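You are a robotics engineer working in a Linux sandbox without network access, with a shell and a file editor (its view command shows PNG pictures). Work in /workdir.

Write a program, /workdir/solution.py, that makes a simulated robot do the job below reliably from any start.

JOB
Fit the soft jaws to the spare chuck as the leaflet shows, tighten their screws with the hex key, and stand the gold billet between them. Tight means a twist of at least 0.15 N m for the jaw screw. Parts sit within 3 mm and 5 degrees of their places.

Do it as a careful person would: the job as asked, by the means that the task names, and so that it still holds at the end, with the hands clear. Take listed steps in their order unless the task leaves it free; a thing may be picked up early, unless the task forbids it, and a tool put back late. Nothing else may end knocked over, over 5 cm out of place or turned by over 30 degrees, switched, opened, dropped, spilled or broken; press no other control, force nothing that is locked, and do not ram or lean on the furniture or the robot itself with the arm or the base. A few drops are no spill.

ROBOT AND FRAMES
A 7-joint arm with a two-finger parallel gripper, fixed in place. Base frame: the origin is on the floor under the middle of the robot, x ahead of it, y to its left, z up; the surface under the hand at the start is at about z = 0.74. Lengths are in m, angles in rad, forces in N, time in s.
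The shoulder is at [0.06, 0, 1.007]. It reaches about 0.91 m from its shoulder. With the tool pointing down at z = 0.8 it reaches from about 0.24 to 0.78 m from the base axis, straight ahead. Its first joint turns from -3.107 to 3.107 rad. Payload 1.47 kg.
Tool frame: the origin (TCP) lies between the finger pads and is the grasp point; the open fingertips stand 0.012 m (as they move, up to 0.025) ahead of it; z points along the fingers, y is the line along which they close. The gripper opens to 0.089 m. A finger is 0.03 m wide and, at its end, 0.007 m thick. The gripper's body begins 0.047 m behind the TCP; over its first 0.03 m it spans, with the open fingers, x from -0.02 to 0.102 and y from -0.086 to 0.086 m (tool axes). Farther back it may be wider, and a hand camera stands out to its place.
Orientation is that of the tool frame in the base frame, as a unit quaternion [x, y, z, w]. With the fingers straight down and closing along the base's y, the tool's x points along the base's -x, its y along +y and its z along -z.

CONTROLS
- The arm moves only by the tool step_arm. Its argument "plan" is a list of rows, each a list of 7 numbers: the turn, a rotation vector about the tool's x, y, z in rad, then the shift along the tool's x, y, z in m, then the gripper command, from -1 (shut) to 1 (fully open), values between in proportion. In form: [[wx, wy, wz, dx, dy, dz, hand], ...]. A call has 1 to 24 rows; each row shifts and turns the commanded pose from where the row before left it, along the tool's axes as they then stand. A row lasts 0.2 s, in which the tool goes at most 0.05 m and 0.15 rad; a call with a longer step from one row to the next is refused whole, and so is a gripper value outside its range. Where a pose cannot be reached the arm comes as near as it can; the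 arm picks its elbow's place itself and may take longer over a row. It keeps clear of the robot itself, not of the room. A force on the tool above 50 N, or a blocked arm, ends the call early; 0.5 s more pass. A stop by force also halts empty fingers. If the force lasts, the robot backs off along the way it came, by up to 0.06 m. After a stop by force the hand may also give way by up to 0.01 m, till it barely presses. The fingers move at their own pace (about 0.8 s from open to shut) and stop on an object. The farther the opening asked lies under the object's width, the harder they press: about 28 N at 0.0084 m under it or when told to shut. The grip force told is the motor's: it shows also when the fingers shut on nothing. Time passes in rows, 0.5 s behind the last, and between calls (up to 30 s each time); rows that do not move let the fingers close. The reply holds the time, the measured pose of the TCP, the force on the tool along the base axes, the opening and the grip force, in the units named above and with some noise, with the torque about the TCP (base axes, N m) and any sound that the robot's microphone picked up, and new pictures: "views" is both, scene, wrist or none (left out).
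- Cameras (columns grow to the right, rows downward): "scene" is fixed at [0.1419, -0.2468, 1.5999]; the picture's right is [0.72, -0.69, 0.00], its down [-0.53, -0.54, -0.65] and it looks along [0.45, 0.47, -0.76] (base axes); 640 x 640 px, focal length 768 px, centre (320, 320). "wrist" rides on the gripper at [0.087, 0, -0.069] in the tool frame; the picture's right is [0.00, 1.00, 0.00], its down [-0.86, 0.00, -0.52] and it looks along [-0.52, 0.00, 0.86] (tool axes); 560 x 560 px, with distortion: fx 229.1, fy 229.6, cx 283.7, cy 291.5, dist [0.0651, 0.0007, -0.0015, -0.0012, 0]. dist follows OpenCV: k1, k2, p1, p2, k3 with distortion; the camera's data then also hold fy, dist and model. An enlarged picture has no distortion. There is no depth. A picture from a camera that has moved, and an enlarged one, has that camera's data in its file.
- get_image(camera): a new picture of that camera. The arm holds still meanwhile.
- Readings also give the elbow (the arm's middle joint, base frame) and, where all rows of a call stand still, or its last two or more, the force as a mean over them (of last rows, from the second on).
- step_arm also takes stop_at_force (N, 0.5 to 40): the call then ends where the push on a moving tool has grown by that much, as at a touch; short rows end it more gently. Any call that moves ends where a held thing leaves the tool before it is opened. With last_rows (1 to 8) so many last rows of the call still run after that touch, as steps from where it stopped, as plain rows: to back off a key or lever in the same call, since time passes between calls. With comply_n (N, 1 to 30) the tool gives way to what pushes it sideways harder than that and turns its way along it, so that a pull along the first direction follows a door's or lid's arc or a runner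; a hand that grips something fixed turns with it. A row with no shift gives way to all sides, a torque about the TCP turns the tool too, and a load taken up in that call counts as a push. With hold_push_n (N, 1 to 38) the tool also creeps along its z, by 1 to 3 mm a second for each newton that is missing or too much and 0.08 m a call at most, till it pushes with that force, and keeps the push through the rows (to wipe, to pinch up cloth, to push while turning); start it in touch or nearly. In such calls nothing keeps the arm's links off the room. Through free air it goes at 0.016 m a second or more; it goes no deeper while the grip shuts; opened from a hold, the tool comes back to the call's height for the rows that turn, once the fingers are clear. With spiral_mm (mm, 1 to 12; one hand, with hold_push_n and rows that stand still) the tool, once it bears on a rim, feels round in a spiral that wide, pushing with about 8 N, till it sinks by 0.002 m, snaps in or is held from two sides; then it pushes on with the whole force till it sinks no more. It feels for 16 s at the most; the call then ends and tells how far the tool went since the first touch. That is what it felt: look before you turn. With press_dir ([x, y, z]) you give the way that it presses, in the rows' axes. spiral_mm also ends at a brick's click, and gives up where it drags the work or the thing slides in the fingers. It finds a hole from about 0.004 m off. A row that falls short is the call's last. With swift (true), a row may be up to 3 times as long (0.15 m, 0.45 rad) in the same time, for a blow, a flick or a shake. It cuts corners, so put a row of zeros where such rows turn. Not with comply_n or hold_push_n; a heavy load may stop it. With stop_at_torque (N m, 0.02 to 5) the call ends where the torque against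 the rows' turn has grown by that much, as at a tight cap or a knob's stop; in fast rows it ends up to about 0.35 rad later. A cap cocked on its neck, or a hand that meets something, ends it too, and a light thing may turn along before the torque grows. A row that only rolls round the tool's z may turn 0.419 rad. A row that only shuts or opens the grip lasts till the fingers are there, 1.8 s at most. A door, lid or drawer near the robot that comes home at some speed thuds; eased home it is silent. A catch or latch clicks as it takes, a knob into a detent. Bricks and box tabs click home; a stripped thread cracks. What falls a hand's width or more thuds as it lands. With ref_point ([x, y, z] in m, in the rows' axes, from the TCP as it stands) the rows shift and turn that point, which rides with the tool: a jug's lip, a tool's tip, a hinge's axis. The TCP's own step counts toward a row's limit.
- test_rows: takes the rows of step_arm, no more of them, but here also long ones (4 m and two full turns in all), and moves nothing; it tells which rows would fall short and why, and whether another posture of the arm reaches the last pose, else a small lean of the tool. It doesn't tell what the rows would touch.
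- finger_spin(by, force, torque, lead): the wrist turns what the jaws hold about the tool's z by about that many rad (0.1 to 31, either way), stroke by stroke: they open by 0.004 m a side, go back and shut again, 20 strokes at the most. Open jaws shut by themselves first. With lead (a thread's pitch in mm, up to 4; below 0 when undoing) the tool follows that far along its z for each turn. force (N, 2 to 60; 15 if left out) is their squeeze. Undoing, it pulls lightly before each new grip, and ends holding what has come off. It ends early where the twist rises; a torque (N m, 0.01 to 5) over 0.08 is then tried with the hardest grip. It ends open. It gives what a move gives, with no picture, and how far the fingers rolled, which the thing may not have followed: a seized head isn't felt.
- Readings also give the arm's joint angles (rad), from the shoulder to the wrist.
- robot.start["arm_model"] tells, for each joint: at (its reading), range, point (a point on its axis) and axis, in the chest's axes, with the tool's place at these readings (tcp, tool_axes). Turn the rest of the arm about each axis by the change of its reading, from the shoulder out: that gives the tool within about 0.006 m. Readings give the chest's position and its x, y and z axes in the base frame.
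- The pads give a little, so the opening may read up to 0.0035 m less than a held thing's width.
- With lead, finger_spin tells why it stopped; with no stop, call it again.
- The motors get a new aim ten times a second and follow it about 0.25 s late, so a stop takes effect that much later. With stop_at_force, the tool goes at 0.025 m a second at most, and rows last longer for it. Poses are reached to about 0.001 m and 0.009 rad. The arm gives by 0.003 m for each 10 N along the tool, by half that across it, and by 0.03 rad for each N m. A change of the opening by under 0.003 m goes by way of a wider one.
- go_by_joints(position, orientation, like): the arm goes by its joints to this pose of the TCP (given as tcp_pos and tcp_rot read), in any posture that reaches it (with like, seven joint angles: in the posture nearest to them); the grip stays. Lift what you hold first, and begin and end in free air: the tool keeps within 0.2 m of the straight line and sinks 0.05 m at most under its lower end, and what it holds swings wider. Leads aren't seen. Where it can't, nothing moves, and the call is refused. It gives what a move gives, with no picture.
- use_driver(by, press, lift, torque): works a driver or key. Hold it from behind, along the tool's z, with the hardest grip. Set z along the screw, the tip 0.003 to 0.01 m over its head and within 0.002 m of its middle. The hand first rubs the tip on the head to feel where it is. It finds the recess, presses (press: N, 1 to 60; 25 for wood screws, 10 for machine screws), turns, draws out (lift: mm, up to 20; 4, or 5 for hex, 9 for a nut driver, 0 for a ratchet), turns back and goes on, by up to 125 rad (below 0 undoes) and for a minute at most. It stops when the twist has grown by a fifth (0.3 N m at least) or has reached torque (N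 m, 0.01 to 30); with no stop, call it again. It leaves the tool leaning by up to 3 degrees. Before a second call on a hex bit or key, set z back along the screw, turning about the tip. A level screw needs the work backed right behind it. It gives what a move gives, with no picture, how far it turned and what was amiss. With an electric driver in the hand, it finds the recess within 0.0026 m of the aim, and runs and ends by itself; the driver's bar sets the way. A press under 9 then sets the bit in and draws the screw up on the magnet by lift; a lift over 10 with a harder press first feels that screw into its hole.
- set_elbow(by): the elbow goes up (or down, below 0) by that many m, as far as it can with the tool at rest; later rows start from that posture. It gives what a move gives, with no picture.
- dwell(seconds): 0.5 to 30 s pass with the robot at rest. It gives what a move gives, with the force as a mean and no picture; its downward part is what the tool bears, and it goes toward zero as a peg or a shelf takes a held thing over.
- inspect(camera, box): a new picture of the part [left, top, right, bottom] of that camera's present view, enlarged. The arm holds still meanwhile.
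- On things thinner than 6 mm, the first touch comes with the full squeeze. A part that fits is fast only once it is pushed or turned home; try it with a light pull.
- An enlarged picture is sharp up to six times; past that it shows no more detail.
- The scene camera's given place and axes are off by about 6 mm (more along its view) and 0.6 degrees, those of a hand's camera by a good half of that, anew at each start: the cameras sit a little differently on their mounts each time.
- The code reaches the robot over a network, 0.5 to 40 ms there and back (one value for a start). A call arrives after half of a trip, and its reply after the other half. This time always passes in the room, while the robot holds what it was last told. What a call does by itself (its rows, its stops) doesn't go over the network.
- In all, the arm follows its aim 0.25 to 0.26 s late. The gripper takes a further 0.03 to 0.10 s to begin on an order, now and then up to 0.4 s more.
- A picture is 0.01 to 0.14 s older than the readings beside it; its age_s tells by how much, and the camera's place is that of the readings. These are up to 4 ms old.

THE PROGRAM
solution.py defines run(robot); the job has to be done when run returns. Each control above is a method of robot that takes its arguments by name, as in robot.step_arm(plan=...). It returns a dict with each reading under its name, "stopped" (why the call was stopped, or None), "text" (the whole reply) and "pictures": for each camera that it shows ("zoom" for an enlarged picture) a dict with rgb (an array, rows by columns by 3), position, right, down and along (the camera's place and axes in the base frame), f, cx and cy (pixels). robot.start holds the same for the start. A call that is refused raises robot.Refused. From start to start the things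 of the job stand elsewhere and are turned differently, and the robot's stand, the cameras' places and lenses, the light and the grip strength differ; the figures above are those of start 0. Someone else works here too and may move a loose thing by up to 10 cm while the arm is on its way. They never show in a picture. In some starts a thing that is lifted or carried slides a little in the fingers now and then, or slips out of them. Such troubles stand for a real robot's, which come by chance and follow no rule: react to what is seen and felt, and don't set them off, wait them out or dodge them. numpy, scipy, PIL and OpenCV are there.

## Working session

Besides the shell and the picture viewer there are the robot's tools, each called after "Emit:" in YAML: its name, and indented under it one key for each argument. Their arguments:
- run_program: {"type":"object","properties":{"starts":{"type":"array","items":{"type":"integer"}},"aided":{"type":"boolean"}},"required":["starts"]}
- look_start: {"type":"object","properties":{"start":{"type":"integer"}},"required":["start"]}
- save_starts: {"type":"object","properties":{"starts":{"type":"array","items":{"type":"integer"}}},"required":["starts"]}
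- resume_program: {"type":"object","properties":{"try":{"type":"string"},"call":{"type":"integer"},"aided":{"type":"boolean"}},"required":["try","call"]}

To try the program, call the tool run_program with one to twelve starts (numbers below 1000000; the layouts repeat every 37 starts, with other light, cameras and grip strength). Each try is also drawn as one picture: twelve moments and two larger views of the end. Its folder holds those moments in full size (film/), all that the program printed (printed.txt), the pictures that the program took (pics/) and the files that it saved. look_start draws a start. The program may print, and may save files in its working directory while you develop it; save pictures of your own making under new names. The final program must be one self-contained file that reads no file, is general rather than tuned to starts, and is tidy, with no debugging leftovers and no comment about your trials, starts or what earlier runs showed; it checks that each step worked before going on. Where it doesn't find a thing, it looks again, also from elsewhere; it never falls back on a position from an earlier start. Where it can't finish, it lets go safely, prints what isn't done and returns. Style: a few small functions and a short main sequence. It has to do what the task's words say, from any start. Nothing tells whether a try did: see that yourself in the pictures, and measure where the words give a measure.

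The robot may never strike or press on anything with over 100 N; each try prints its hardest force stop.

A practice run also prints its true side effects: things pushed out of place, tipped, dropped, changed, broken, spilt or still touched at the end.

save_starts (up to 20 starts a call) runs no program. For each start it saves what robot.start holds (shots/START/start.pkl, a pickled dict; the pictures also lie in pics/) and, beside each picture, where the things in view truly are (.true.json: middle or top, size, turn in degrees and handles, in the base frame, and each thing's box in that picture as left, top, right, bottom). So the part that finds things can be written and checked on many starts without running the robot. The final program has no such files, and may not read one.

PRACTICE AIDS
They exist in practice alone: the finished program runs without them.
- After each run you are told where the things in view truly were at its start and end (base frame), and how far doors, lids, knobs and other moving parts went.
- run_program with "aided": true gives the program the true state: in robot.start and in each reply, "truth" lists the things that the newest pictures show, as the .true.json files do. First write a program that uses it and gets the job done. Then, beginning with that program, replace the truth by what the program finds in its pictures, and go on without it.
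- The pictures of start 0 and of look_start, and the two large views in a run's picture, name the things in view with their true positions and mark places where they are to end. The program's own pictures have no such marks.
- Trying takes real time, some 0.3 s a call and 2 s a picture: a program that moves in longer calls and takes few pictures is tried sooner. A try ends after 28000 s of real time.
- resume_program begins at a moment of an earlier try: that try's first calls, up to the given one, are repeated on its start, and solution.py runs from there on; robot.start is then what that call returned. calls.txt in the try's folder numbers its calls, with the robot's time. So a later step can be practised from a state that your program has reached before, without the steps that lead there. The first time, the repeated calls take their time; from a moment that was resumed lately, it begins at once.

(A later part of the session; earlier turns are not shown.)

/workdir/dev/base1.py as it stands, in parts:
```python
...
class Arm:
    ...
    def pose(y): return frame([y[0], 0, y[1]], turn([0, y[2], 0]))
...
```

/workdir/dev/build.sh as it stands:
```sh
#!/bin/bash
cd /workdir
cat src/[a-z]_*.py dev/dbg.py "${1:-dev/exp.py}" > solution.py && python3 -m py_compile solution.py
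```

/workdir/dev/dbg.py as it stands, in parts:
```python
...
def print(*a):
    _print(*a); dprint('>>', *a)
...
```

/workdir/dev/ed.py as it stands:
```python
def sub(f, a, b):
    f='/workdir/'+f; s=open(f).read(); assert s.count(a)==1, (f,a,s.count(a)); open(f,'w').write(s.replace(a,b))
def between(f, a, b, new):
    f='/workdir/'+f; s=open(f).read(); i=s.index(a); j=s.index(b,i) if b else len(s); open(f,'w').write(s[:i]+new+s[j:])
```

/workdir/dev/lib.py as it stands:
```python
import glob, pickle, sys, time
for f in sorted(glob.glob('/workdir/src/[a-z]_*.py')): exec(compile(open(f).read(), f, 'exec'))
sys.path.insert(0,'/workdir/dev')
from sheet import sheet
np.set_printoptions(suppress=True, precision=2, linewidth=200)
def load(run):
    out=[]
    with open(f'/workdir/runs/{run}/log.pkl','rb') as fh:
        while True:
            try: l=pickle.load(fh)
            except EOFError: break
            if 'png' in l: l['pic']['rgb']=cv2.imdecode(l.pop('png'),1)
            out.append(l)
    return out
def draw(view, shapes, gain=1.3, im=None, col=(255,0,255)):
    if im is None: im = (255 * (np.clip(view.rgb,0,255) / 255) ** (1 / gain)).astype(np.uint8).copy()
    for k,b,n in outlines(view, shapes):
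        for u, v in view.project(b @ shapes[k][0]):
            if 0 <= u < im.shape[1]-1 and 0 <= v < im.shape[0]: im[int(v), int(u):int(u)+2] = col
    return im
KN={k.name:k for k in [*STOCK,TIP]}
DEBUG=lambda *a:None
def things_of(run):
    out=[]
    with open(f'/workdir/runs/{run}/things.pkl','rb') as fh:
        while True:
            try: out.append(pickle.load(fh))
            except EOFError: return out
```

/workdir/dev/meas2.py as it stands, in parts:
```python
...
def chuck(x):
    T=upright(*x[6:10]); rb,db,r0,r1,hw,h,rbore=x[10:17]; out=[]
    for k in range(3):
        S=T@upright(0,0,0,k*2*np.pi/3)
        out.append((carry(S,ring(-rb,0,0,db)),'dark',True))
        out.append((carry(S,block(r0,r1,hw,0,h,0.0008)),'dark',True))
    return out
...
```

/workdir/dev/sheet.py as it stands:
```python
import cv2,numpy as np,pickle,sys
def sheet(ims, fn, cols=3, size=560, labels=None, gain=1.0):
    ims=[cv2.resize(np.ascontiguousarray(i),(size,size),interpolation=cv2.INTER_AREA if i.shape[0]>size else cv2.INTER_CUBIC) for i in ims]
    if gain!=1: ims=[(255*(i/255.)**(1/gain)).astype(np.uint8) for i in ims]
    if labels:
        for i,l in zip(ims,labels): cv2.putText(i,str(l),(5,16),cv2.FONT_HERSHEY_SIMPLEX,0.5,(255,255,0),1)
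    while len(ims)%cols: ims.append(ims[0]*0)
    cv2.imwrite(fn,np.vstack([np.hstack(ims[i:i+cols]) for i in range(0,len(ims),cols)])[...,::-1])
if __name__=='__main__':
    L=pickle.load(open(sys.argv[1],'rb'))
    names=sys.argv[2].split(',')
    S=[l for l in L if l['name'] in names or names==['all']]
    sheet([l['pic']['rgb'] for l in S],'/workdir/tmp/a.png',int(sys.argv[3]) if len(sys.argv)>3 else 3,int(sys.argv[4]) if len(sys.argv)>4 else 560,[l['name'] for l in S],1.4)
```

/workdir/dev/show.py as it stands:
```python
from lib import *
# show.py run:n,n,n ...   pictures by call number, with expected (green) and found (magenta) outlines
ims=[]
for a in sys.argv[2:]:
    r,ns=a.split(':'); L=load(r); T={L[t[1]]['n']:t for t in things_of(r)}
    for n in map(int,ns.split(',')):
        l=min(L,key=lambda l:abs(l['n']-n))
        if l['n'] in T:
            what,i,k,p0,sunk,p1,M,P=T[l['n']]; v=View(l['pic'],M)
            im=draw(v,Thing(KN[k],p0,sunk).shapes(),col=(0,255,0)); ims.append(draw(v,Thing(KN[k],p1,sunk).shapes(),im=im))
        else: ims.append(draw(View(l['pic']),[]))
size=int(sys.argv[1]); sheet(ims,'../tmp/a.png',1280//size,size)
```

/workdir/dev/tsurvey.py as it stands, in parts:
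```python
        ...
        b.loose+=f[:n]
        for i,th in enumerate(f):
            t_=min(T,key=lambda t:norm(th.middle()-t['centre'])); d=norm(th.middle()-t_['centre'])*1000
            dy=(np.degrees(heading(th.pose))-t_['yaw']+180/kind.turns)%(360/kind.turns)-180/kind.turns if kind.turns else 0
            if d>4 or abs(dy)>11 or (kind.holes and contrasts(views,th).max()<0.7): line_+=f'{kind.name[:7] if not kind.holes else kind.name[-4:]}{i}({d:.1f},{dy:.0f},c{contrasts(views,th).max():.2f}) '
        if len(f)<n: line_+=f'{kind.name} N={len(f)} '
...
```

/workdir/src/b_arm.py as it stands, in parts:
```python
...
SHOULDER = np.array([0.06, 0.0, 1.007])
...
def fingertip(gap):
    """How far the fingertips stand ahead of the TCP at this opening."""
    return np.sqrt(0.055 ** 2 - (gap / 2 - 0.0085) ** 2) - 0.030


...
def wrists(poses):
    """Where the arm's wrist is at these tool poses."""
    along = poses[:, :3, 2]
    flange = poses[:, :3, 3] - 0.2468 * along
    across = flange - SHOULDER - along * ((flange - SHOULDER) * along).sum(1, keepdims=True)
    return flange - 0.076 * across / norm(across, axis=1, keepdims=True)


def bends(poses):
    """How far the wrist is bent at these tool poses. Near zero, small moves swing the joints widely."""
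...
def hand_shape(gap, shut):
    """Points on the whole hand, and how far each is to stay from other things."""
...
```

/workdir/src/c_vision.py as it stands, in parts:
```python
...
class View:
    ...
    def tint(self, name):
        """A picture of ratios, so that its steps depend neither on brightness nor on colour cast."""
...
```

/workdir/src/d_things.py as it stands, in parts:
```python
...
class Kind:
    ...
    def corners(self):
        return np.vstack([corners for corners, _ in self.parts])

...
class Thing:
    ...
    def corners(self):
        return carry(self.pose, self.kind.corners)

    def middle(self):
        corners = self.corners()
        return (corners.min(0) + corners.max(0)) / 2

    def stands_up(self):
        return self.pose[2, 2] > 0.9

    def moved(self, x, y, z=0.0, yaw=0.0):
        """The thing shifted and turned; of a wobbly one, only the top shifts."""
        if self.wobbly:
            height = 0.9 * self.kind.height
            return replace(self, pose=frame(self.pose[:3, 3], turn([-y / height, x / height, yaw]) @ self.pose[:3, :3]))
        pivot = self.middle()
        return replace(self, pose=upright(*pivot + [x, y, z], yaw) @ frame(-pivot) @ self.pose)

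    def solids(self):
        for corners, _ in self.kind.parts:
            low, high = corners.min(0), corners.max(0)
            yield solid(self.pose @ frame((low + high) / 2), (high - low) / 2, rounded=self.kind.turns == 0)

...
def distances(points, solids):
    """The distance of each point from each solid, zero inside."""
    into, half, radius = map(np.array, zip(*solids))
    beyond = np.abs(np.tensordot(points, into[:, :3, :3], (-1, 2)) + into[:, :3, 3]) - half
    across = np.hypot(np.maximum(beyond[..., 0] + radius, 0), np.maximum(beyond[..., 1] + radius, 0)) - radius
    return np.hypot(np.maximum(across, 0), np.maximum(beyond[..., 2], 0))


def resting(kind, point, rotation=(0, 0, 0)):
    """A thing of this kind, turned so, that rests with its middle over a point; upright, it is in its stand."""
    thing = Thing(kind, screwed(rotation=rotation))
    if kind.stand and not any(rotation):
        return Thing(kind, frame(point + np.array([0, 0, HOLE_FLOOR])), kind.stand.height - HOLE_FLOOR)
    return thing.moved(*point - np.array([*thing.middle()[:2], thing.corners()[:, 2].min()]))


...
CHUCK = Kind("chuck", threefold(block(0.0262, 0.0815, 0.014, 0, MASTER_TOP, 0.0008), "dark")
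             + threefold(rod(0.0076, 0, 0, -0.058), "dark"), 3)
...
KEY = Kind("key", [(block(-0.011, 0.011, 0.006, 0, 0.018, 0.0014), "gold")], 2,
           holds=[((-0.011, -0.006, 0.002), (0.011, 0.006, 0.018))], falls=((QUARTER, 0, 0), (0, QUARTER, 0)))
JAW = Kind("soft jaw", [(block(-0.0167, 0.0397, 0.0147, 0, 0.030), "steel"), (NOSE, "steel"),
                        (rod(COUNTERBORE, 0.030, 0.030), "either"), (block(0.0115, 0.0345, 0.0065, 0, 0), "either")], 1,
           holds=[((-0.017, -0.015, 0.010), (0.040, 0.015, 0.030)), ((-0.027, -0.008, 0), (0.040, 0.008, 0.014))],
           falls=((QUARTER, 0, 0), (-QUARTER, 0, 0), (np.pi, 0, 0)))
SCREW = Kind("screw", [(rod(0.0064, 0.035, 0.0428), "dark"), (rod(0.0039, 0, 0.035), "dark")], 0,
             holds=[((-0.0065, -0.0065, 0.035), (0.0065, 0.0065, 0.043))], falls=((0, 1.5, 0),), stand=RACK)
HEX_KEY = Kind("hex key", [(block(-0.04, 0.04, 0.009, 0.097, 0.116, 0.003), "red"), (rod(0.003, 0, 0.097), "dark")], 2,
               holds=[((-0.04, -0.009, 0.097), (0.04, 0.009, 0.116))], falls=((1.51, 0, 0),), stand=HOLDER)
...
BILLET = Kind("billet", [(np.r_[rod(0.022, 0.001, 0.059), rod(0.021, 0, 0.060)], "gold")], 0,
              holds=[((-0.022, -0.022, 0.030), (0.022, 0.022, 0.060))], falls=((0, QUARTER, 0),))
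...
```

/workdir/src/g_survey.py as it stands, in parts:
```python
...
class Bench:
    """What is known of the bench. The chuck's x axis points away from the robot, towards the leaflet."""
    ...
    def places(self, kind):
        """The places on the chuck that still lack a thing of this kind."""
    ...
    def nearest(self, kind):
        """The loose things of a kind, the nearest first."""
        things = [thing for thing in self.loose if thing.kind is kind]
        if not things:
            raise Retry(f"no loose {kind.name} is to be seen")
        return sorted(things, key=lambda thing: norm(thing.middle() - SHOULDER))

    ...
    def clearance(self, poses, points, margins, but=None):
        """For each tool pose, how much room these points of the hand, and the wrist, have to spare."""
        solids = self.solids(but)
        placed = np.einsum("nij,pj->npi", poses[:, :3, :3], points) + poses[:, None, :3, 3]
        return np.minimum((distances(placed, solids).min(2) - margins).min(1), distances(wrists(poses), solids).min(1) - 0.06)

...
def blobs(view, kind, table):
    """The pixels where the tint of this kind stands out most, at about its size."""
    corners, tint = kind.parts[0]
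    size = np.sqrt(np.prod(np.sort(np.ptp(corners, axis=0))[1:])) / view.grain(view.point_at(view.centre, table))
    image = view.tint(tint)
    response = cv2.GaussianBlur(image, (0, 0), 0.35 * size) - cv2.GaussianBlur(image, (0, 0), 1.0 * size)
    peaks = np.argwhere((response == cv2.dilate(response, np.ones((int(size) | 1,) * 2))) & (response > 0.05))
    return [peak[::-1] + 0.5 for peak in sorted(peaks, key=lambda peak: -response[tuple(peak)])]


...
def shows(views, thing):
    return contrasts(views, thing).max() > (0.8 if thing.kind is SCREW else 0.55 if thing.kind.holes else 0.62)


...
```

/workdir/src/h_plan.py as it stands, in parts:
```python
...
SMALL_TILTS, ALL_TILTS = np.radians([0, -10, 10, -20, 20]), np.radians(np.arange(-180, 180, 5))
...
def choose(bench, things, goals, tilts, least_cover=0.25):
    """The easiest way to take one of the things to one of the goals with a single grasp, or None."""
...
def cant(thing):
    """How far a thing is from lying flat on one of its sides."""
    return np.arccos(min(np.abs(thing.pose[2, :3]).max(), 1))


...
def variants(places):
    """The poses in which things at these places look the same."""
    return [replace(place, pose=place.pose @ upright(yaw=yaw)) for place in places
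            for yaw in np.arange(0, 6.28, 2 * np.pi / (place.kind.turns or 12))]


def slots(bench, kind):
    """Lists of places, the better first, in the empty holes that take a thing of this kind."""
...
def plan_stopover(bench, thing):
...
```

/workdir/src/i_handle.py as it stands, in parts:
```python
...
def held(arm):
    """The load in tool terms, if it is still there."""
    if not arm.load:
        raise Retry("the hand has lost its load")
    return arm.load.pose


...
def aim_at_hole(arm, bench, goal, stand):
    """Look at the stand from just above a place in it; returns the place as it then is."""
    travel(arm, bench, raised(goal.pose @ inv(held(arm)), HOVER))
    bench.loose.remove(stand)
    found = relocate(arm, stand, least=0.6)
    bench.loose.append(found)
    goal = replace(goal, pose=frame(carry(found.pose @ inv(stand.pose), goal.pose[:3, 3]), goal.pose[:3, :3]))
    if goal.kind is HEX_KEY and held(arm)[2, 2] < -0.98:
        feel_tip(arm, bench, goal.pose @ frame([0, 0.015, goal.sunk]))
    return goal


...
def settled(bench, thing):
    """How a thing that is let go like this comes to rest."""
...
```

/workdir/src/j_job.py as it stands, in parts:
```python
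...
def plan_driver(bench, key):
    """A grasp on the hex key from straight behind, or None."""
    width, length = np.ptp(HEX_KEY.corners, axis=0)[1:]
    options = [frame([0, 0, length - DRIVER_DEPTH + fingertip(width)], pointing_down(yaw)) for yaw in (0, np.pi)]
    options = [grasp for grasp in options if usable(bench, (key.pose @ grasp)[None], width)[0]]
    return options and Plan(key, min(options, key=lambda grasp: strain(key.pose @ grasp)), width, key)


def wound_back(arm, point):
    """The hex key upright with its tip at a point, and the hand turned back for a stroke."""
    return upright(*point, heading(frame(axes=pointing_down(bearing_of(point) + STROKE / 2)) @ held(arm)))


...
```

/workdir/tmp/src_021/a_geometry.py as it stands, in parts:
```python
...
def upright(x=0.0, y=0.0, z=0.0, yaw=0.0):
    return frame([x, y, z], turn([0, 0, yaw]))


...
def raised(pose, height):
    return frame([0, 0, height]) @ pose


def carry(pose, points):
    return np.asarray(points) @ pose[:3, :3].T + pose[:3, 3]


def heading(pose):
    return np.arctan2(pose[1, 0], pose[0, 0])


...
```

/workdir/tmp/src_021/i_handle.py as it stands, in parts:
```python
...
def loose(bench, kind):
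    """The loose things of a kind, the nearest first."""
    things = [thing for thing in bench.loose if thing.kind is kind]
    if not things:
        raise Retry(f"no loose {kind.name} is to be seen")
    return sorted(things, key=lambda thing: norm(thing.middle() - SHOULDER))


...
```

```bash
cd /workdir/dev && python3 - <<'EOF'
from ed import *
f='src/g_survey.py'
sub(f,'0.55 if thing.kind.holes','0.42 if thing.kind.holes')
sub(f,'''    image = view.tint(tint)
''','''    image = view.tint(tint) - np.median(view.tint(tint))
    image = np.clip(image, 0, 0.4) if kind.holes else image
''')
sub('dev/tsurvey.py',"max()<0.7","max()<0.56")
sub('dev/tsurvey.py',"enumerate(f)","enumerate(f[:n])")
EOF
ls ../runs/*/cal2.pkl | sed 's/...runs.//; s/.cal2.pkl//' | OMP_NUM_THREADS=1 xargs -n 19 -P 2 python3 tsurvey.py | cut -c10- | grep "(\|N="
cat > tplan.py <<'EOF'
from lib import *
def bench_of(n):
    F,leaf,things=pickle.load(open(f'/workdir/tmp/layout{n}.pkl','rb'))
    b=Bench(Thing(CHUCK,F)); b.leaflet=leaf; b.loose=[Thing(KN[k],p,s) for k,p,s in things]
    if n==30: b.loose.append(resting(HEX_KEY,np.array([0.819,-0.147,b.table])).moved(0,0,0,np.radians(-115)))
    return b
def tell(plan,final):
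    P=plan.thing.pose@plan.grasp; G=plan.goal.pose@plan.grasp
    tilt=np.degrees(np.arccos(np.clip([-P[2,2],-G[2,2]],-1,1))); deep=plan.thing.kind.corners[:,2].max()-carry(plan.grasp,[0,0,fingertip(plan.width)])[2]
    if final and tilt[0]<21 and min(bends(np.array([P,G])))>0.3 and plan.width<0.05: return ''
    return f'{plan.thing.kind.name[:3]}[{"" if final else "S "}t{tilt[0]:.0f}/{tilt[1]:.0f} w{plan.width*1000:.0f} d{deep*1000:.0f} c{np.degrees(cant(plan.goal)):.0f}] '
def fake_take(b,kind,planner):
    out=''
    for _ in range(4):
        st=[t for t in b.nearest(kind) if t.stands_up()]
        plan=st and planner(st)
        if plan: b.loose.remove(plan.thing); return out+tell(plan,True),plan
        try: plan=plan_stopover(b,b.nearest(kind)[0])
        except Retry: break
        out+=tell(plan,False); b.loose.remove(plan.thing); b.loose.append(settled(b,plan.goal))
    th=b.nearest(kind)[0]; b.loose.remove(th)
    return out+f'FAIL({kind.name} r{norm((th.middle()-SHOULDER)[:2]):.3f}) ',None
class Fake: pass
if __name__=='__main__':
  for n in map(int,sys.argv[1:]):
    b=bench_of(n); out=f'{n} r{norm((b.chuck[:3,3]-SHOULDER)[:2]):.3f}: '; t=time.time()
    for kind in (KEY,JAW,SCREW):
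        while b.places(kind):
            o,g=fake_take(b,kind,lambda things: choose(b, things, variants(b.places(kind)), SMALL_TILTS, 0.35)); out+=o; b.fitted.append(g.goal if g else b.places(kind)[0])
    b.key_yaw=heading(b.nearest(HEX_KEY)[0].pose)
    o,g=fake_take(b,HEX_KEY,lambda keys: plan_driver(b,keys[0])); out+=o
    if g:
        arm=Fake(); arm.load=Thing(HEX_KEY,inv(g.grasp)); worst=0; room=1
        for sc in [t for t in b.fitted if t.kind is SCREW]:
            seat=wound_back(arm,carry(sc.pose,[0,0,SCREW.height+0.012+0.01]))@g.grasp
            worst=max(worst,norm(wrists(seat[None])[0]-SHOULDER))
            room=min(room,b.clearance(np.array([raised(seat,-0.035)@upright(yaw=a) for a in np.arange(0,STROKE,.2)]),*hand_shape(.018,.018)).min())
        out+=f'wrist {worst:.3f} room {room:.3f} '
        b.loose.append(g.goal)
        if g.goal.wobbly: o,g=fake_take(b,HEX_KEY,lambda keys: choose(b, keys, next(slots(b,HEX_KEY)), ALL_TILTS)); out+=o; b.loose+=[g.goal] if g else []
    out+=fake_take(b,BILLET,lambda things: choose(b, things, variants(b.places(BILLET)), SMALL_TILTS))[0]
    print(out,f'{time.time()-t:.0f}s',flush=True)
EOF
seq 0 36 | OMP_NUM_THREADS=1 xargs -n 19 -P 2 python3 tplan.py | sort -n | cut -c1-200
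```

```text
24 lder0(2.1,-3,c0.52)  14s
10 lder0(2.4,4,c0.53)  16s
28 key1(4.0,-1,c0.85)  16s
30 hex key N=0  18s
Still running in the background as job /tmp/bash_jobs.1000/0b8f877d9d09 (pid 5001).
```

```bash
cat /tmp/bash_jobs.1000/0b8f877d9d09/stdout | tail -37; tail -5 /tmp/bash_jobs.1000/0b8f877d9d09/stderr
```

```text
0 r0.604: key[S t5/5 w12 d15 c0] sof[S t45/45 w30 d15 c0] wrist 0.612 room 0.069  23s
1 r0.574: wrist 0.583 room 0.069  14s
2 r0.604: sof[S t35/35 w67 d17 c0] wrist 0.612 room 0.069  17s
3 r0.584: wrist 0.595 room 0.069  11s
4 r0.604: sof[t10/10 w57 d10 c0] wrist 0.612 room 0.069  14s
5 r0.564: wrist 0.575 room 0.069  13s
6 r0.531: wrist 0.547 room 0.069  10s
7 r0.579: sof[S t40/40 w30 d15 c0] wrist 0.588 room 0.069  14s
8 r0.579: sof[S t30/30 w30 d19 c0] wrist 0.588 room 0.069  14s
9 r0.574: sof[S t25/25 w30 d21 c0] wrist 0.583 room 0.069  17s
10 r0.557: wrist 0.569 room 0.069  12s
11 r0.630: hex[S t30/30 w80 d26 c0] wrist 0.638 room 0.069 hex[t30/30 w80 d26 c0]  24s
12 r0.573: sof[S t30/30 w30 d20 c0] wrist 0.583 room 0.069  14s
13 r0.604: sof[t20/20 w57 d11 c0] wrist 0.612 room 0.069  14s
14 r0.580: sof[S t30/30 w30 d19 c0] wrist 0.588 room 0.069  15s
15 r0.581: hex[S t45/45 w80 d22 c0] wrist 0.592 room 0.069 hex[t45/45 w80 d20 c0]  24s
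16 r0.530: wrist 0.546 room 0.069  10s
17 r0.595: key[S t15/15 w12 d12 c0] sof[S t35/35 w30 d18 c0] sof[S t55/55 w67 d15 c0] wrist 0.602 room 0.069  19s
18 r0.574: wrist 0.583 room 0.069  14s
19 r0.574: key[S t5/5 w22 d14 c0] sof[t20/20 w57 d11 c0] sof[S t40/40 w30 d17 c0] wrist 0.583 room 0.069  23s
20 r0.557: sof[S t35/35 w30 d18 c0] wrist 0.568 room 0.069  17s
21 r0.579: wrist 0.588 room 0.069  14s
22 r0.592: wrist 0.602 room 0.069  14s
23 r0.594: hex[S t20/20 w18 d29 c0] wrist 0.604 room 0.069  16s
24 r0.579: key[S t10/10 w12 d13 c0] sof[S t30/30 w30 d19 c0] wrist 0.588 room 0.069  12s
25 r0.563: hex[S t5/5 w80 d25 c0] wrist 0.574 room 0.069 hex[t5/5 w80 d25 c0]  18s
26 r0.556: wrist 0.568 room 0.069  10s
27 r0.599: key[S t20/20 w12 d11 c0] sof[S t55/55 w30 d13 c0] wrist 0.606 room 0.069  13s
28 r0.581: hex[S t15/15 w80 d28 c0] wrist 0.592 room 0.069 hex[t15/15 w80 d23 c0]  22s
29 r0.574: sof[t20/20 w57 d11 c0] wrist 0.583 room 0.069  11s
30 r0.605: sof[S t25/25 w30 d20 c0] hex[S t15/15 w80 d27 c0] wrist 0.613 room 0.069 hex[t15/15 w80 d27 c0]  27s
31 r0.620: sof[S t25/25 w30 d21 c0] hex[S t5/5 w80 d25 c0] wrist 0.626 room 0.069 hex[t5/5 w80 d25 c0]  21s
32 r0.557: sof[S t30/30 w30 d16 c0] wrist 0.568 room 0.069  19s
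33 r0.574: wrist 0.583 room 0.069  14s
34 r0.579: sof[S t35/35 w67 d19 c0] wrist 0.588 room 0.069  16s
35 r0.574: wrist 0.583 room 0.069  13s
36 r0.574: key[S t5/5 w22 d15 c0] sof[t20/20 w57 d11 c0] sof[S t50/50 w67 d16 c0] wrist 0.583 room 0.069  16s
```

```bash
cd /workdir/dev && python3 - <<'EOF'
from ed import *
f='src/i_handle.py'
sub(f,'''    if goal.kind is HEX_KEY and held(arm)[2, 2] < -0.98:
''','''    sight = np.linspace(arm.camera[:3, 3], held(arm)[:3, 3], 100)
    if goal.kind is HEX_KEY and distances(sight, arm.load.solids())[:, 0].min() > 0.001:
''')
EOF
./build.sh
```

```text
(no output)
```

Emit:
run_program:
  starts: [1,11,17,0]
  aided: true

```text
start 1: the program ran to its end; ended at 528 s after 317 calls; force stops 0; side effects: none; picture: runs/024_start1/film.png
truly, at the start (base frame, m): brass drive key middle [0.42, 0.369, 0.749], turned 61.0 degrees; soft jaw middle [0.702, 0.386, 0.755], turned 17.0 degrees; brass drive key middle [0.533, 0.423, 0.749], turned -13.0 degrees; soft jaw middle [0.611, 0.442, 0.755], turned -34.0 degrees; brass drive key middle [0.516, 0.459, 0.749], turned -8.0 degrees; soft jaw middle [0.547, 0.572, 0.755], turned 2.0 degrees; anodized setting billet middle [0.705, 0.04, 0.77], turned 9.0 degrees; jaw screw middle [0.562, 0.052, 0.767], turned -57.0 degrees; jaw screw middle [0.587, 0.014, 0.767], turned -57.0 degrees; jaw screw middle [0.612, -0.025, 0.767], turned -57.0 degrees; screw rack middle [0.587, 0.014, 0.754], turned -57.0 degrees
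truly, at the end (base frame, m): soft jaw middle [0.779, 0.474, 0.755], turned -146.0 degrees; soft jaw middle [0.637, 0.22, 0.835], turned 0.0 degrees; brass drive key middle [0.558, 0.166, 0.821], turned 60.0 degrees; soft jaw middle [0.567, 0.26, 0.835], turned 120.0 degrees; anodized setting billet middle [0.705, 0.04, 0.77], turned 9.0 degrees; jaw screw middle [0.562, 0.052, 0.767], turned -57.0 degrees; jaw screw middle [0.587, 0.014, 0.767], turned -57.0 degrees; jaw screw middle [0.612, -0.025, 0.767], turned -57.0 degrees; red-handled hex key middle [0.718, -0.041, 0.804], turned -109.0 degrees; screw rack middle [0.587, 0.014, 0.754], turned -57.0 degrees; key holder middle [0.718, -0.041, 0.76], turned -109.0 degrees
stopped in row 10: the held thing left the tool; the commanded pose is now the measured one; looking again
there is no way to take the soft jaw; looking again
there is no way to take the soft jaw; looking again
there is no way to take the soft jaw; looking again
there is no way to take the soft jaw; looking again
there is no way to take the soft jaw; looking again
there is no way to take the soft jaw; looking again
there is no way to take the soft jaw; looking again
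there is no way to take the soft jaw; looking again
Not done: fit a soft jaw, fit a screw, fit a screw, fit a screw, stand the billet between the jaws

start 11: the program ran to its end; ended at 1147 s after 754 calls; force stops 0; side effects: none; picture: runs/024_start11/film.png
truly, at the start (base frame, m): brass drive key middle [0.565, 0.166, 0.749], turned 9.0 degrees; soft jaw middle [0.721, 0.22, 0.755], turned -9.0 degrees; brass drive key middle [0.645, 0.263, 0.749], turned -20.0 degrees; soft jaw middle [0.731, 0.275, 0.755], turned 0.0 degrees; brass drive key middle [0.601, 0.294, 0.749], turned 108.0 degrees; soft jaw middle [0.73, 0.33, 0.755], turned 1.0 degrees; anodized setting billet middle [0.73, -0.167, 0.77], turned -155.0 degrees; jaw screw middle [0.614, -0.211, 0.767], turned -66.0 degrees; jaw screw middle [0.632, -0.253, 0.767], turned -66.0 degrees; jaw screw middle [0.651, -0.295, 0.767], turned -66.0 degrees; screw rack middle [0.632, -0.253, 0.754], turned -66.0 degrees
truly, at the end (base frame, m): soft jaw middle [0.736, 0.02, 0.835], turned 0.0 degrees; soft jaw middle [0.667, 0.061, 0.835], turned 120.0 degrees; soft jaw middle [0.666, -0.02, 0.835], turned -120.0 degrees; anodized setting billet middle [0.73, -0.167, 0.77], turned -155.0 degrees; jaw screw middle [0.73, 0.02, 0.84], turned -49.0 degrees; jaw screw middle [0.67, 0.055, 0.84], turned -23.0 degrees; jaw screw middle [0.67, -0.014, 0.838], turned 127.0 degrees; red-handled hex key middle [0.549, 0.012, 0.753], turned 160.0 degrees
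stopped in row 6: the held thing left the tool; the commanded pose is now the measured one; looking again
there is no clear way; looking again
there is no clear way; looking again
there is no clear way; looking again
there is no clear way; looking again
there is no clear way; looking again
there is no clear way; looking again
there is no clear way; looking again
Not done: tighten a screw, tighten a screw, tighten a screw, put the hex key back, stand the billet between the jaws

start 17: the program ran to its end; ended at 1285 s after 780 calls; force stops 0; side effects: none; picture: runs/024_start17/film.png
truly, at the start (base frame, m): brass drive key middle [0.465, 0.398, 0.749], turned 8.0 degrees; soft jaw middle [0.601, 0.466, 0.755], turned -17.0 degrees; brass drive key middle [0.582, 0.556, 0.749], turned 2.0 degrees; soft jaw middle [0.672, 0.547, 0.755], turned 4.0 degrees; brass drive key middle [0.414, 0.545, 0.749], turned 43.0 degrees; soft jaw middle [0.621, 0.648, 0.755], turned -10.0 degrees; anodized setting billet middle [0.64, 0.058, 0.77], turned -85.0 degrees; jaw screw middle [0.501, 0.071, 0.767], turned -93.0 degrees; jaw screw middle [0.499, 0.025, 0.767], turned -93.0 degrees; jaw screw middle [0.497, -0.021, 0.767], turned -93.0 degrees; screw rack middle [0.499, 0.025, 0.754], turned -93.0 degrees
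truly, at the end (base frame, m): soft jaw middle [0.637, 0.27, 0.835], turned 0.0 degrees; soft jaw middle [0.567, 0.311, 0.835], turned 120.0 degrees; soft jaw middle [0.567, 0.23, 0.835], turned -120.0 degrees; anodized setting billet middle [0.64, 0.058, 0.77], turned -85.0 degrees; jaw screw middle [0.57, 0.236, 0.84], turned -66.0 degrees; jaw screw middle [0.57, 0.305, 0.84], turned -55.0 degrees; jaw screw middle [0.63, 0.27, 0.84], turned -51.0 degrees; red-handled hex key middle [0.548, -0.172, 0.783], turned -97.0 degrees; screw rack middle [0.499, 0.025, 0.754], turned -93.0 degrees; key holder middle [0.553, -0.132, 0.76], turned -98.0 degrees
the soft jaw is not where it should be; looking again
the hex key did not go into its place; looking again
the arm fell short; looking again
the hex key did not go into its place; looking again
the hex key did not go into its place; looking again
the hex key is not where it should be; looking again
there is no clear way; looking again
there is no clear way; looking again
there is no clear way; looking again
Not done: tighten a screw, tighten a screw, tighten a screw, put the hex key back, stand the billet between the jaws

start 0: the program ran to its end; ended at 2241 s after 1254 calls; force stops 0; side effects: jaw key on the floor; picture: runs/024_start0/film.png
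truly, at the start (base frame, m): brass drive key middle [0.555, 0.365, 0.749], turned -109.0 degrees; soft jaw middle [0.635, 0.329, 0.755], turned 17.0 degrees; brass drive key middle [0.461, 0.37, 0.749], turned -32.0 degrees; soft jaw middle [0.806, 0.417, 0.755], turned -2.0 degrees; brass drive key middle [0.713, 0.339, 0.749], turned -1.0 degrees; soft jaw middle [0.661, 0.432, 0.755], turned 13.0 degrees; anodized setting billet middle [0.716, -0.028, 0.77], turned -66.0 degrees; jaw screw middle [0.545, -0.023, 0.767], turned -67.0 degrees; jaw screw middle [0.564, -0.065, 0.767], turned -67.0 degrees; jaw screw middle [0.582, -0.107, 0.767], turned -67.0 degrees
truly, at the end (base frame, m): soft jaw middle [0.617, 0.129, 0.835], turned -120.0 degrees; soft jaw middle [0.617, 0.21, 0.835], turned 119.0 degrees; soft jaw middle [0.687, 0.17, 0.835], turned 0.0 degrees; anodized setting billet middle [0.716, -0.028, 0.77], turned -66.0 degrees; jaw screw middle [0.62, 0.136, 0.84], turned -57.0 degrees; jaw screw middle [0.62, 0.205, 0.833], turned 27.0 degrees; screw rack middle [0.564, -0.065, 0.754], turned -67.0 degrees
stopped in row 3: the held thing left the tool; the commanded pose is now the measured one; looking again
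stopped in row 7: the held thing left the tool; the commanded pose is now the measured one; looking again
the soft jaw is not where it should be; looking again
the soft jaw is not where it should be; looking again
the soft jaw is not where it should be; looking again
the fingers did not close on the soft jaw; looking again
the fingers did not close on the soft jaw; looking again
the soft jaw did not come up; looking again
stopped in row 15: the held thing left the tool; the commanded pose is now the measured one; looking again
the hex key did not come up; looking again
a screw does not come tight; looking again
stopped in row 7: the held thing left the tool; the commanded pose is now the measured one; looking again
the arm fell short; looking again
there is no clear way; looking again
there is no clear way; looking again
there is no clear way; looking again
there is no clear way; looking again
Not done: tighten a screw, tighten a screw, tighten a screw, put the hex key back, stand the billet between the jaws
```

```bash
cd /workdir && echo S1; dev/lg 024_start1 130 215 | head -30; echo S11; dev/lg 024_start11 350 560 130 | head -60
```

```text
S1
136 t204   lowered [-0.  -0.5  0.2] F [0.0, -0.6, -0.3]
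140 t207 see soft jaw moved [ 0.6 -0.3] 0.7 share 0.67 err [-0.3  0.2 -0.2 -0.7]
144 t212 see soft jaw moved [1.3 0.5] 0.9 share 0.88 err [-0.8  0.5 -0.2 -0.7]
158 t224   grip gap 30.0/30 tilt 10 bend 1.0
160 t=228.1 the held thing left the tool  p [0.5842, 0.3049, 0.8792] gap 0.0003
>> the held thing left the tool; looking again
181 t290 examine soft jaw [0.78 0.47 0.76] up [ 0. -1.  0.] -> (array([ 0., -1.,  0.]), array([0.96, 0.96], dtype=float32), 'err', array([ 0.1,  0.4, 
185 t299 see soft jaw moved [ 0.3 -0.2] 1.0 share 0.90 err [-0.2 -0.4 -0.2  0.1]
197 t310   grip gap 29.9/30 tilt 10 bend 1.1
204 t324   lowered [-0.1 -0.5  1.9] F [-1.1, -0.2, -1.0]
208 t328 see soft jaw moved [ 0.6 -0.6] 0.2 share 0.85 err [ 0.3 -0.  -0.2 -0.1]
>> there is no way to take the soft jaw; looking again
>> there is no way to take the soft jaw; looking again
>> there is no way to take the soft jaw; looking again
>> there is no way to take the soft jaw; looking again
>> there is no way to take the soft jaw; looking again
>> there is no way to take the soft jaw; looking again
>> there is no way to take the soft jaw; looking again
>> there is no way to take the soft jaw; looking again
>> Not done: fit a soft jaw, fit a screw, fit a screw, fit a screw, stand the billet between the jaws
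S11
350 t448 see hex key moved [0. 0.] 2.0 share 0.92 err [ 0.1 -0.1 -0.3  0.2]
354 t455 see hex key moved [0. 0.] 0.4 share 0.88 err [ 0.2  0.3 -0.3  0.3]
366 t466   grip gap 17.7/18 tilt 2 bend 1.1
372 t477   tip [ -0.2   0.3 108.8] change [1.5 0.4 0.1] pitch -0.6 err [ 0.6 -0.2 -0.3  0.5] screws [(840, -49.0), (840, -23.0), (
386 t489     head [ 0.2 -0.1 -1. ] F [0.7, -0.7, 0.6] M [-0.03, 0.0, 0.01] J3 0.3
387 t494     twist [-0.1 -0.3 -1.8] F [-2.4, -1.1, 5.6] M [-0.01, 0.26, -0.04] J3 -0.1
388 t499     twist [ 0.1 -0.3 -2.1] F [-2.4, -0.3, 6.3] M [-0.07, 0.25, -0.02] J3 -0.5
394 t513   tip [ -8.9   0.3 108.6] change [-8.8  0.  -0.2] pitch 4.2 err [ 3.8 -1.8 -0.5  0.3] screws [(840, -49.0), (840, -23.0),
399 t520     head [-1.   0.9 -7.6] F [-1.2, 0.5, 0.4] M [0.04, 0.2, -0.02] J3 0.3
400 t525     twist [ 2.6  2.1 -7.8] F [-1.5, 0.9, 7.1] M [0.08, 0.04, 0.03] J3 -0.1
401 t530     twist [ 3.  -3.4 -7.7] F [0.1, -2.9, 6.0] M [-0.31, 0.01, 0.01] J3 -0.5
407 t544   tip [ -8.4   0.  112. ] change [0.2 0.6 3.4] pitch 3.9 err [ 2.8 -2.2 -0.3  0.3] screws [(840, -49.0), (840, -23.0), (8
423 t560     head [ -1.2   0.5 -11. ] F [-0.3, -0.2, 0.4] M [0.07, -0.03, -0.01] J3 0.4
424 t565     twist [  0.8   2.5 -11.1] F [0.9, 1.4, 4.1] M [0.17, -0.08, 0.0] J3 -0.0
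425 t570     twist [  0.8  -2.4 -11.1] F [0.6, -1.8, 7.1] M [-0.23, 0.07, 0.01] J3 -0.4
431 t585   tip [ -0.2   0.  112.7] change [8.1 0.1 0.7] pitch -0.4 err [-0.3 -0.6 -0.5  0.5] screws [(840, -49.0), (840, -23.0), (
440 t594     head [ 0.9 -0.3 -2.1] F [1.1, -0.1, 0.6] M [0.03, -0.05, -0.01] J3 0.4
441 t600     twist [-0.8 -0.4 -6.2] F [-3.0, -0.4, 5.3] M [-0.08, 0.23, 0.0] J3 -0.0
442 t605     twist [ 0.6  0.1 -6.5] F [-0.5, -0.3, 5.4] M [0.03, 0.09, 0.05] J3 -0.4
448 t619   tip [ -3.8   0.4 119.6] change [-3.5  0.5  6.9] pitch 1.5 err [ 1.1 -1.6 -0.3  0.2] screws [(840, -49.0), (840, -23.0),
453 t629 see screw rack moved [ 0.8 -0.4] 0.2 share 0.66 err [ 0.5 -0.  -0.3  0.1]
457 t633   tip [  0.6  -0.3 119.9] change [ 4.4 -0.7  0.2] pitch -0.9 err [-0.1  0.9 -0.3  0.3] screws [(840, -49.0), (840, -23.0)
474 t649   lowered [ 0.   1.4 -0.1] F [0.2, -0.6, -0.3]
478 t653 see hex key moved [0. 0.] 3.8 share 0.90 err [ 0.6 -0.3 -0.4  0.3]
482 t656 see hex key moved [0. 0.] 0.3 share 0.86 err [ 0.4 -0.4 -0.4  0. ]
488 t664   grip gap 17.7/18 tilt 4 bend 0.9
491 t=672.5 the held thing left the tool {'heard': 'thud, thud'} p [0.6235, 0.074, 0.9794] gap 0.0
>> the held thing left the tool; looking again
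513 t717 examine hex key [0.56 0.01 0.75] up [0. 1. 0.] -> (array([0., 1., 0.]), array([0.29, 0.33], dtype=float32), 'err', array(
521 t735 examine hex key [0.56 0.02 0.75] up [0. 1. 0.] -> (array([0., 1., 0.]), array([0.22, 0.48], dtype=float32), 'err', array(
>> there is no clear way; looking again
557 t799 examine hex key [0.56 0.01 0.75] up [0. 1. 0.] -> (array([0., 1., 0.]), array([0.22, 0.49], dtype=float32), 'err', array(
>> there is no clear way; looking again
```

```bash
cd /workdir/dev && python3 show.py 320 024_start11:372,394,407,431,448,457,513,521 024_start1:181,208 024_start17:500,780; cd ..; dev/lg 024_start17 390 560 130 | head -50
```

```text
403 t571   grip gap 13.1/13 tilt 0 bend 0.6
420 t590   lowered [-0.5 -0.2  0.4] F [0.0, -0.2, 0.5]
424 t593 see screw moved [ 0.3 -0.6] 1.9 share 0.82 err [ 0.7 -0.6 -0.6  0. ]
428 t600 see hex key moved [ 0.1 -0.6] 0.5 share 0.91 err [-0.1 -0.3 -0.4  0.3]
439 t610   grip gap 17.4/18 tilt 0 bend 0.8
445 t626   tip [-12.2   1.2 108.5] change [-12.1   1.5  -0.1] pitch 6.1 err [ 6.5  0.1 -0.8  0.2] screws [(840, -66.0), (840, -55.
450 t639 see key holder moved [-0.6  0. ] 0.0 share 0.84 err [-0.1  0.4 -0.4  0.2]
454 t643   tip [ -1.   -0.3 108.6] change [11.2 -1.5  0.1] pitch 0.1 err [ 0.5  1.  -0.7  0.2] screws [(840, -66.0), (840, -55.0),
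462 t654   lowered [ 0.8 -0.3 -0.1] F [-0.2, 0.3, 0.1]
466 t658 see hex key moved [ 0.1 -2.1] 0.2 share 0.91 err [ 0.  -0.7 -0.4  0.1]
470 t661 see hex key moved [-0.2 -0.1] 0.1 share 0.91 err [-0.2 -0.9 -0.4  0.2]
475 t667   grip gap 17.5/18 tilt 0 bend 0.8
481 t683   tip [-11.1   0.5 109.4] change [-10.    0.8  -0.3] pitch 5.4 err [ 5.7 -0.  -0.7 -0.5] screws [(840, -66.0), (840, -55.
486 t696 see key holder moved [ 0.1 -0.8] 0.1 share 0.85 err [ 0.   0.6 -0.4  0.3]
490 t700   tip [-11.9  -0.1 108.7] change [-0.8 -0.6 -0.7] pitch 5.8 err [ 0.8  5.9 -0.4  0.5] screws [(840, -66.0), (840, -55.0),
507 t714   lowered [-0.3  0.2 33.7] F [-1.1, -0.2, 1.3]
508 t=731.5  {'went': [0.0028, 0.0016, -0.0008]} p [0.5553, -0.1396, 0.888] gap 0.0175
508 t732   spiral [ 2.7  1.6 33.1] F [-1.6, 2.3, 8.0]
509 t=748.2  {'went': [-0.0001, -0.0027, -0.0009]} p [0.5552, -0.1423, 0.8868] gap 0.0175
509 t748   spiral [ 2.6 -1.1 31.9] F [1.1, 0.2, 5.9]
>> the hex key did not go into its place; looking again
>> the arm fell short; looking again
532 t787 see key holder moved [-0.3  0.6] 0.0 share 0.87 err [ 0.   0.4 -0.4  0.3]
536 t790   tip [ -4.5 -13.4 107.6] change [  7.5 -13.2  -1.1] pitch 1.9 err [ 7.2  2.7 -1.   0. ] screws [(840, -66.0), (840, -55.
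553 t805   lowered [ 0.2  0.8 32.8] F [0.6, 0.0, 0.9]
554 t=822.2  {'went': [-0.0001, 0.0021, -0.001]} p [0.5531, -0.1389, 0.8858] gap 0.0175
554 t822   spiral [ 0.1  2.5 31.7] F [-2.0, -1.6, 6.8]
555 t=839.0  {'went': [-0.0002, -0.0013, -0.0007]} p [0.5529, -0.1398, 0.885] gap 0.0175
555 t839   spiral [-0.1  1.6 30.9] F [2.0, 1.4, 6.5]
>> the hex key did not go into its place; looking again
```

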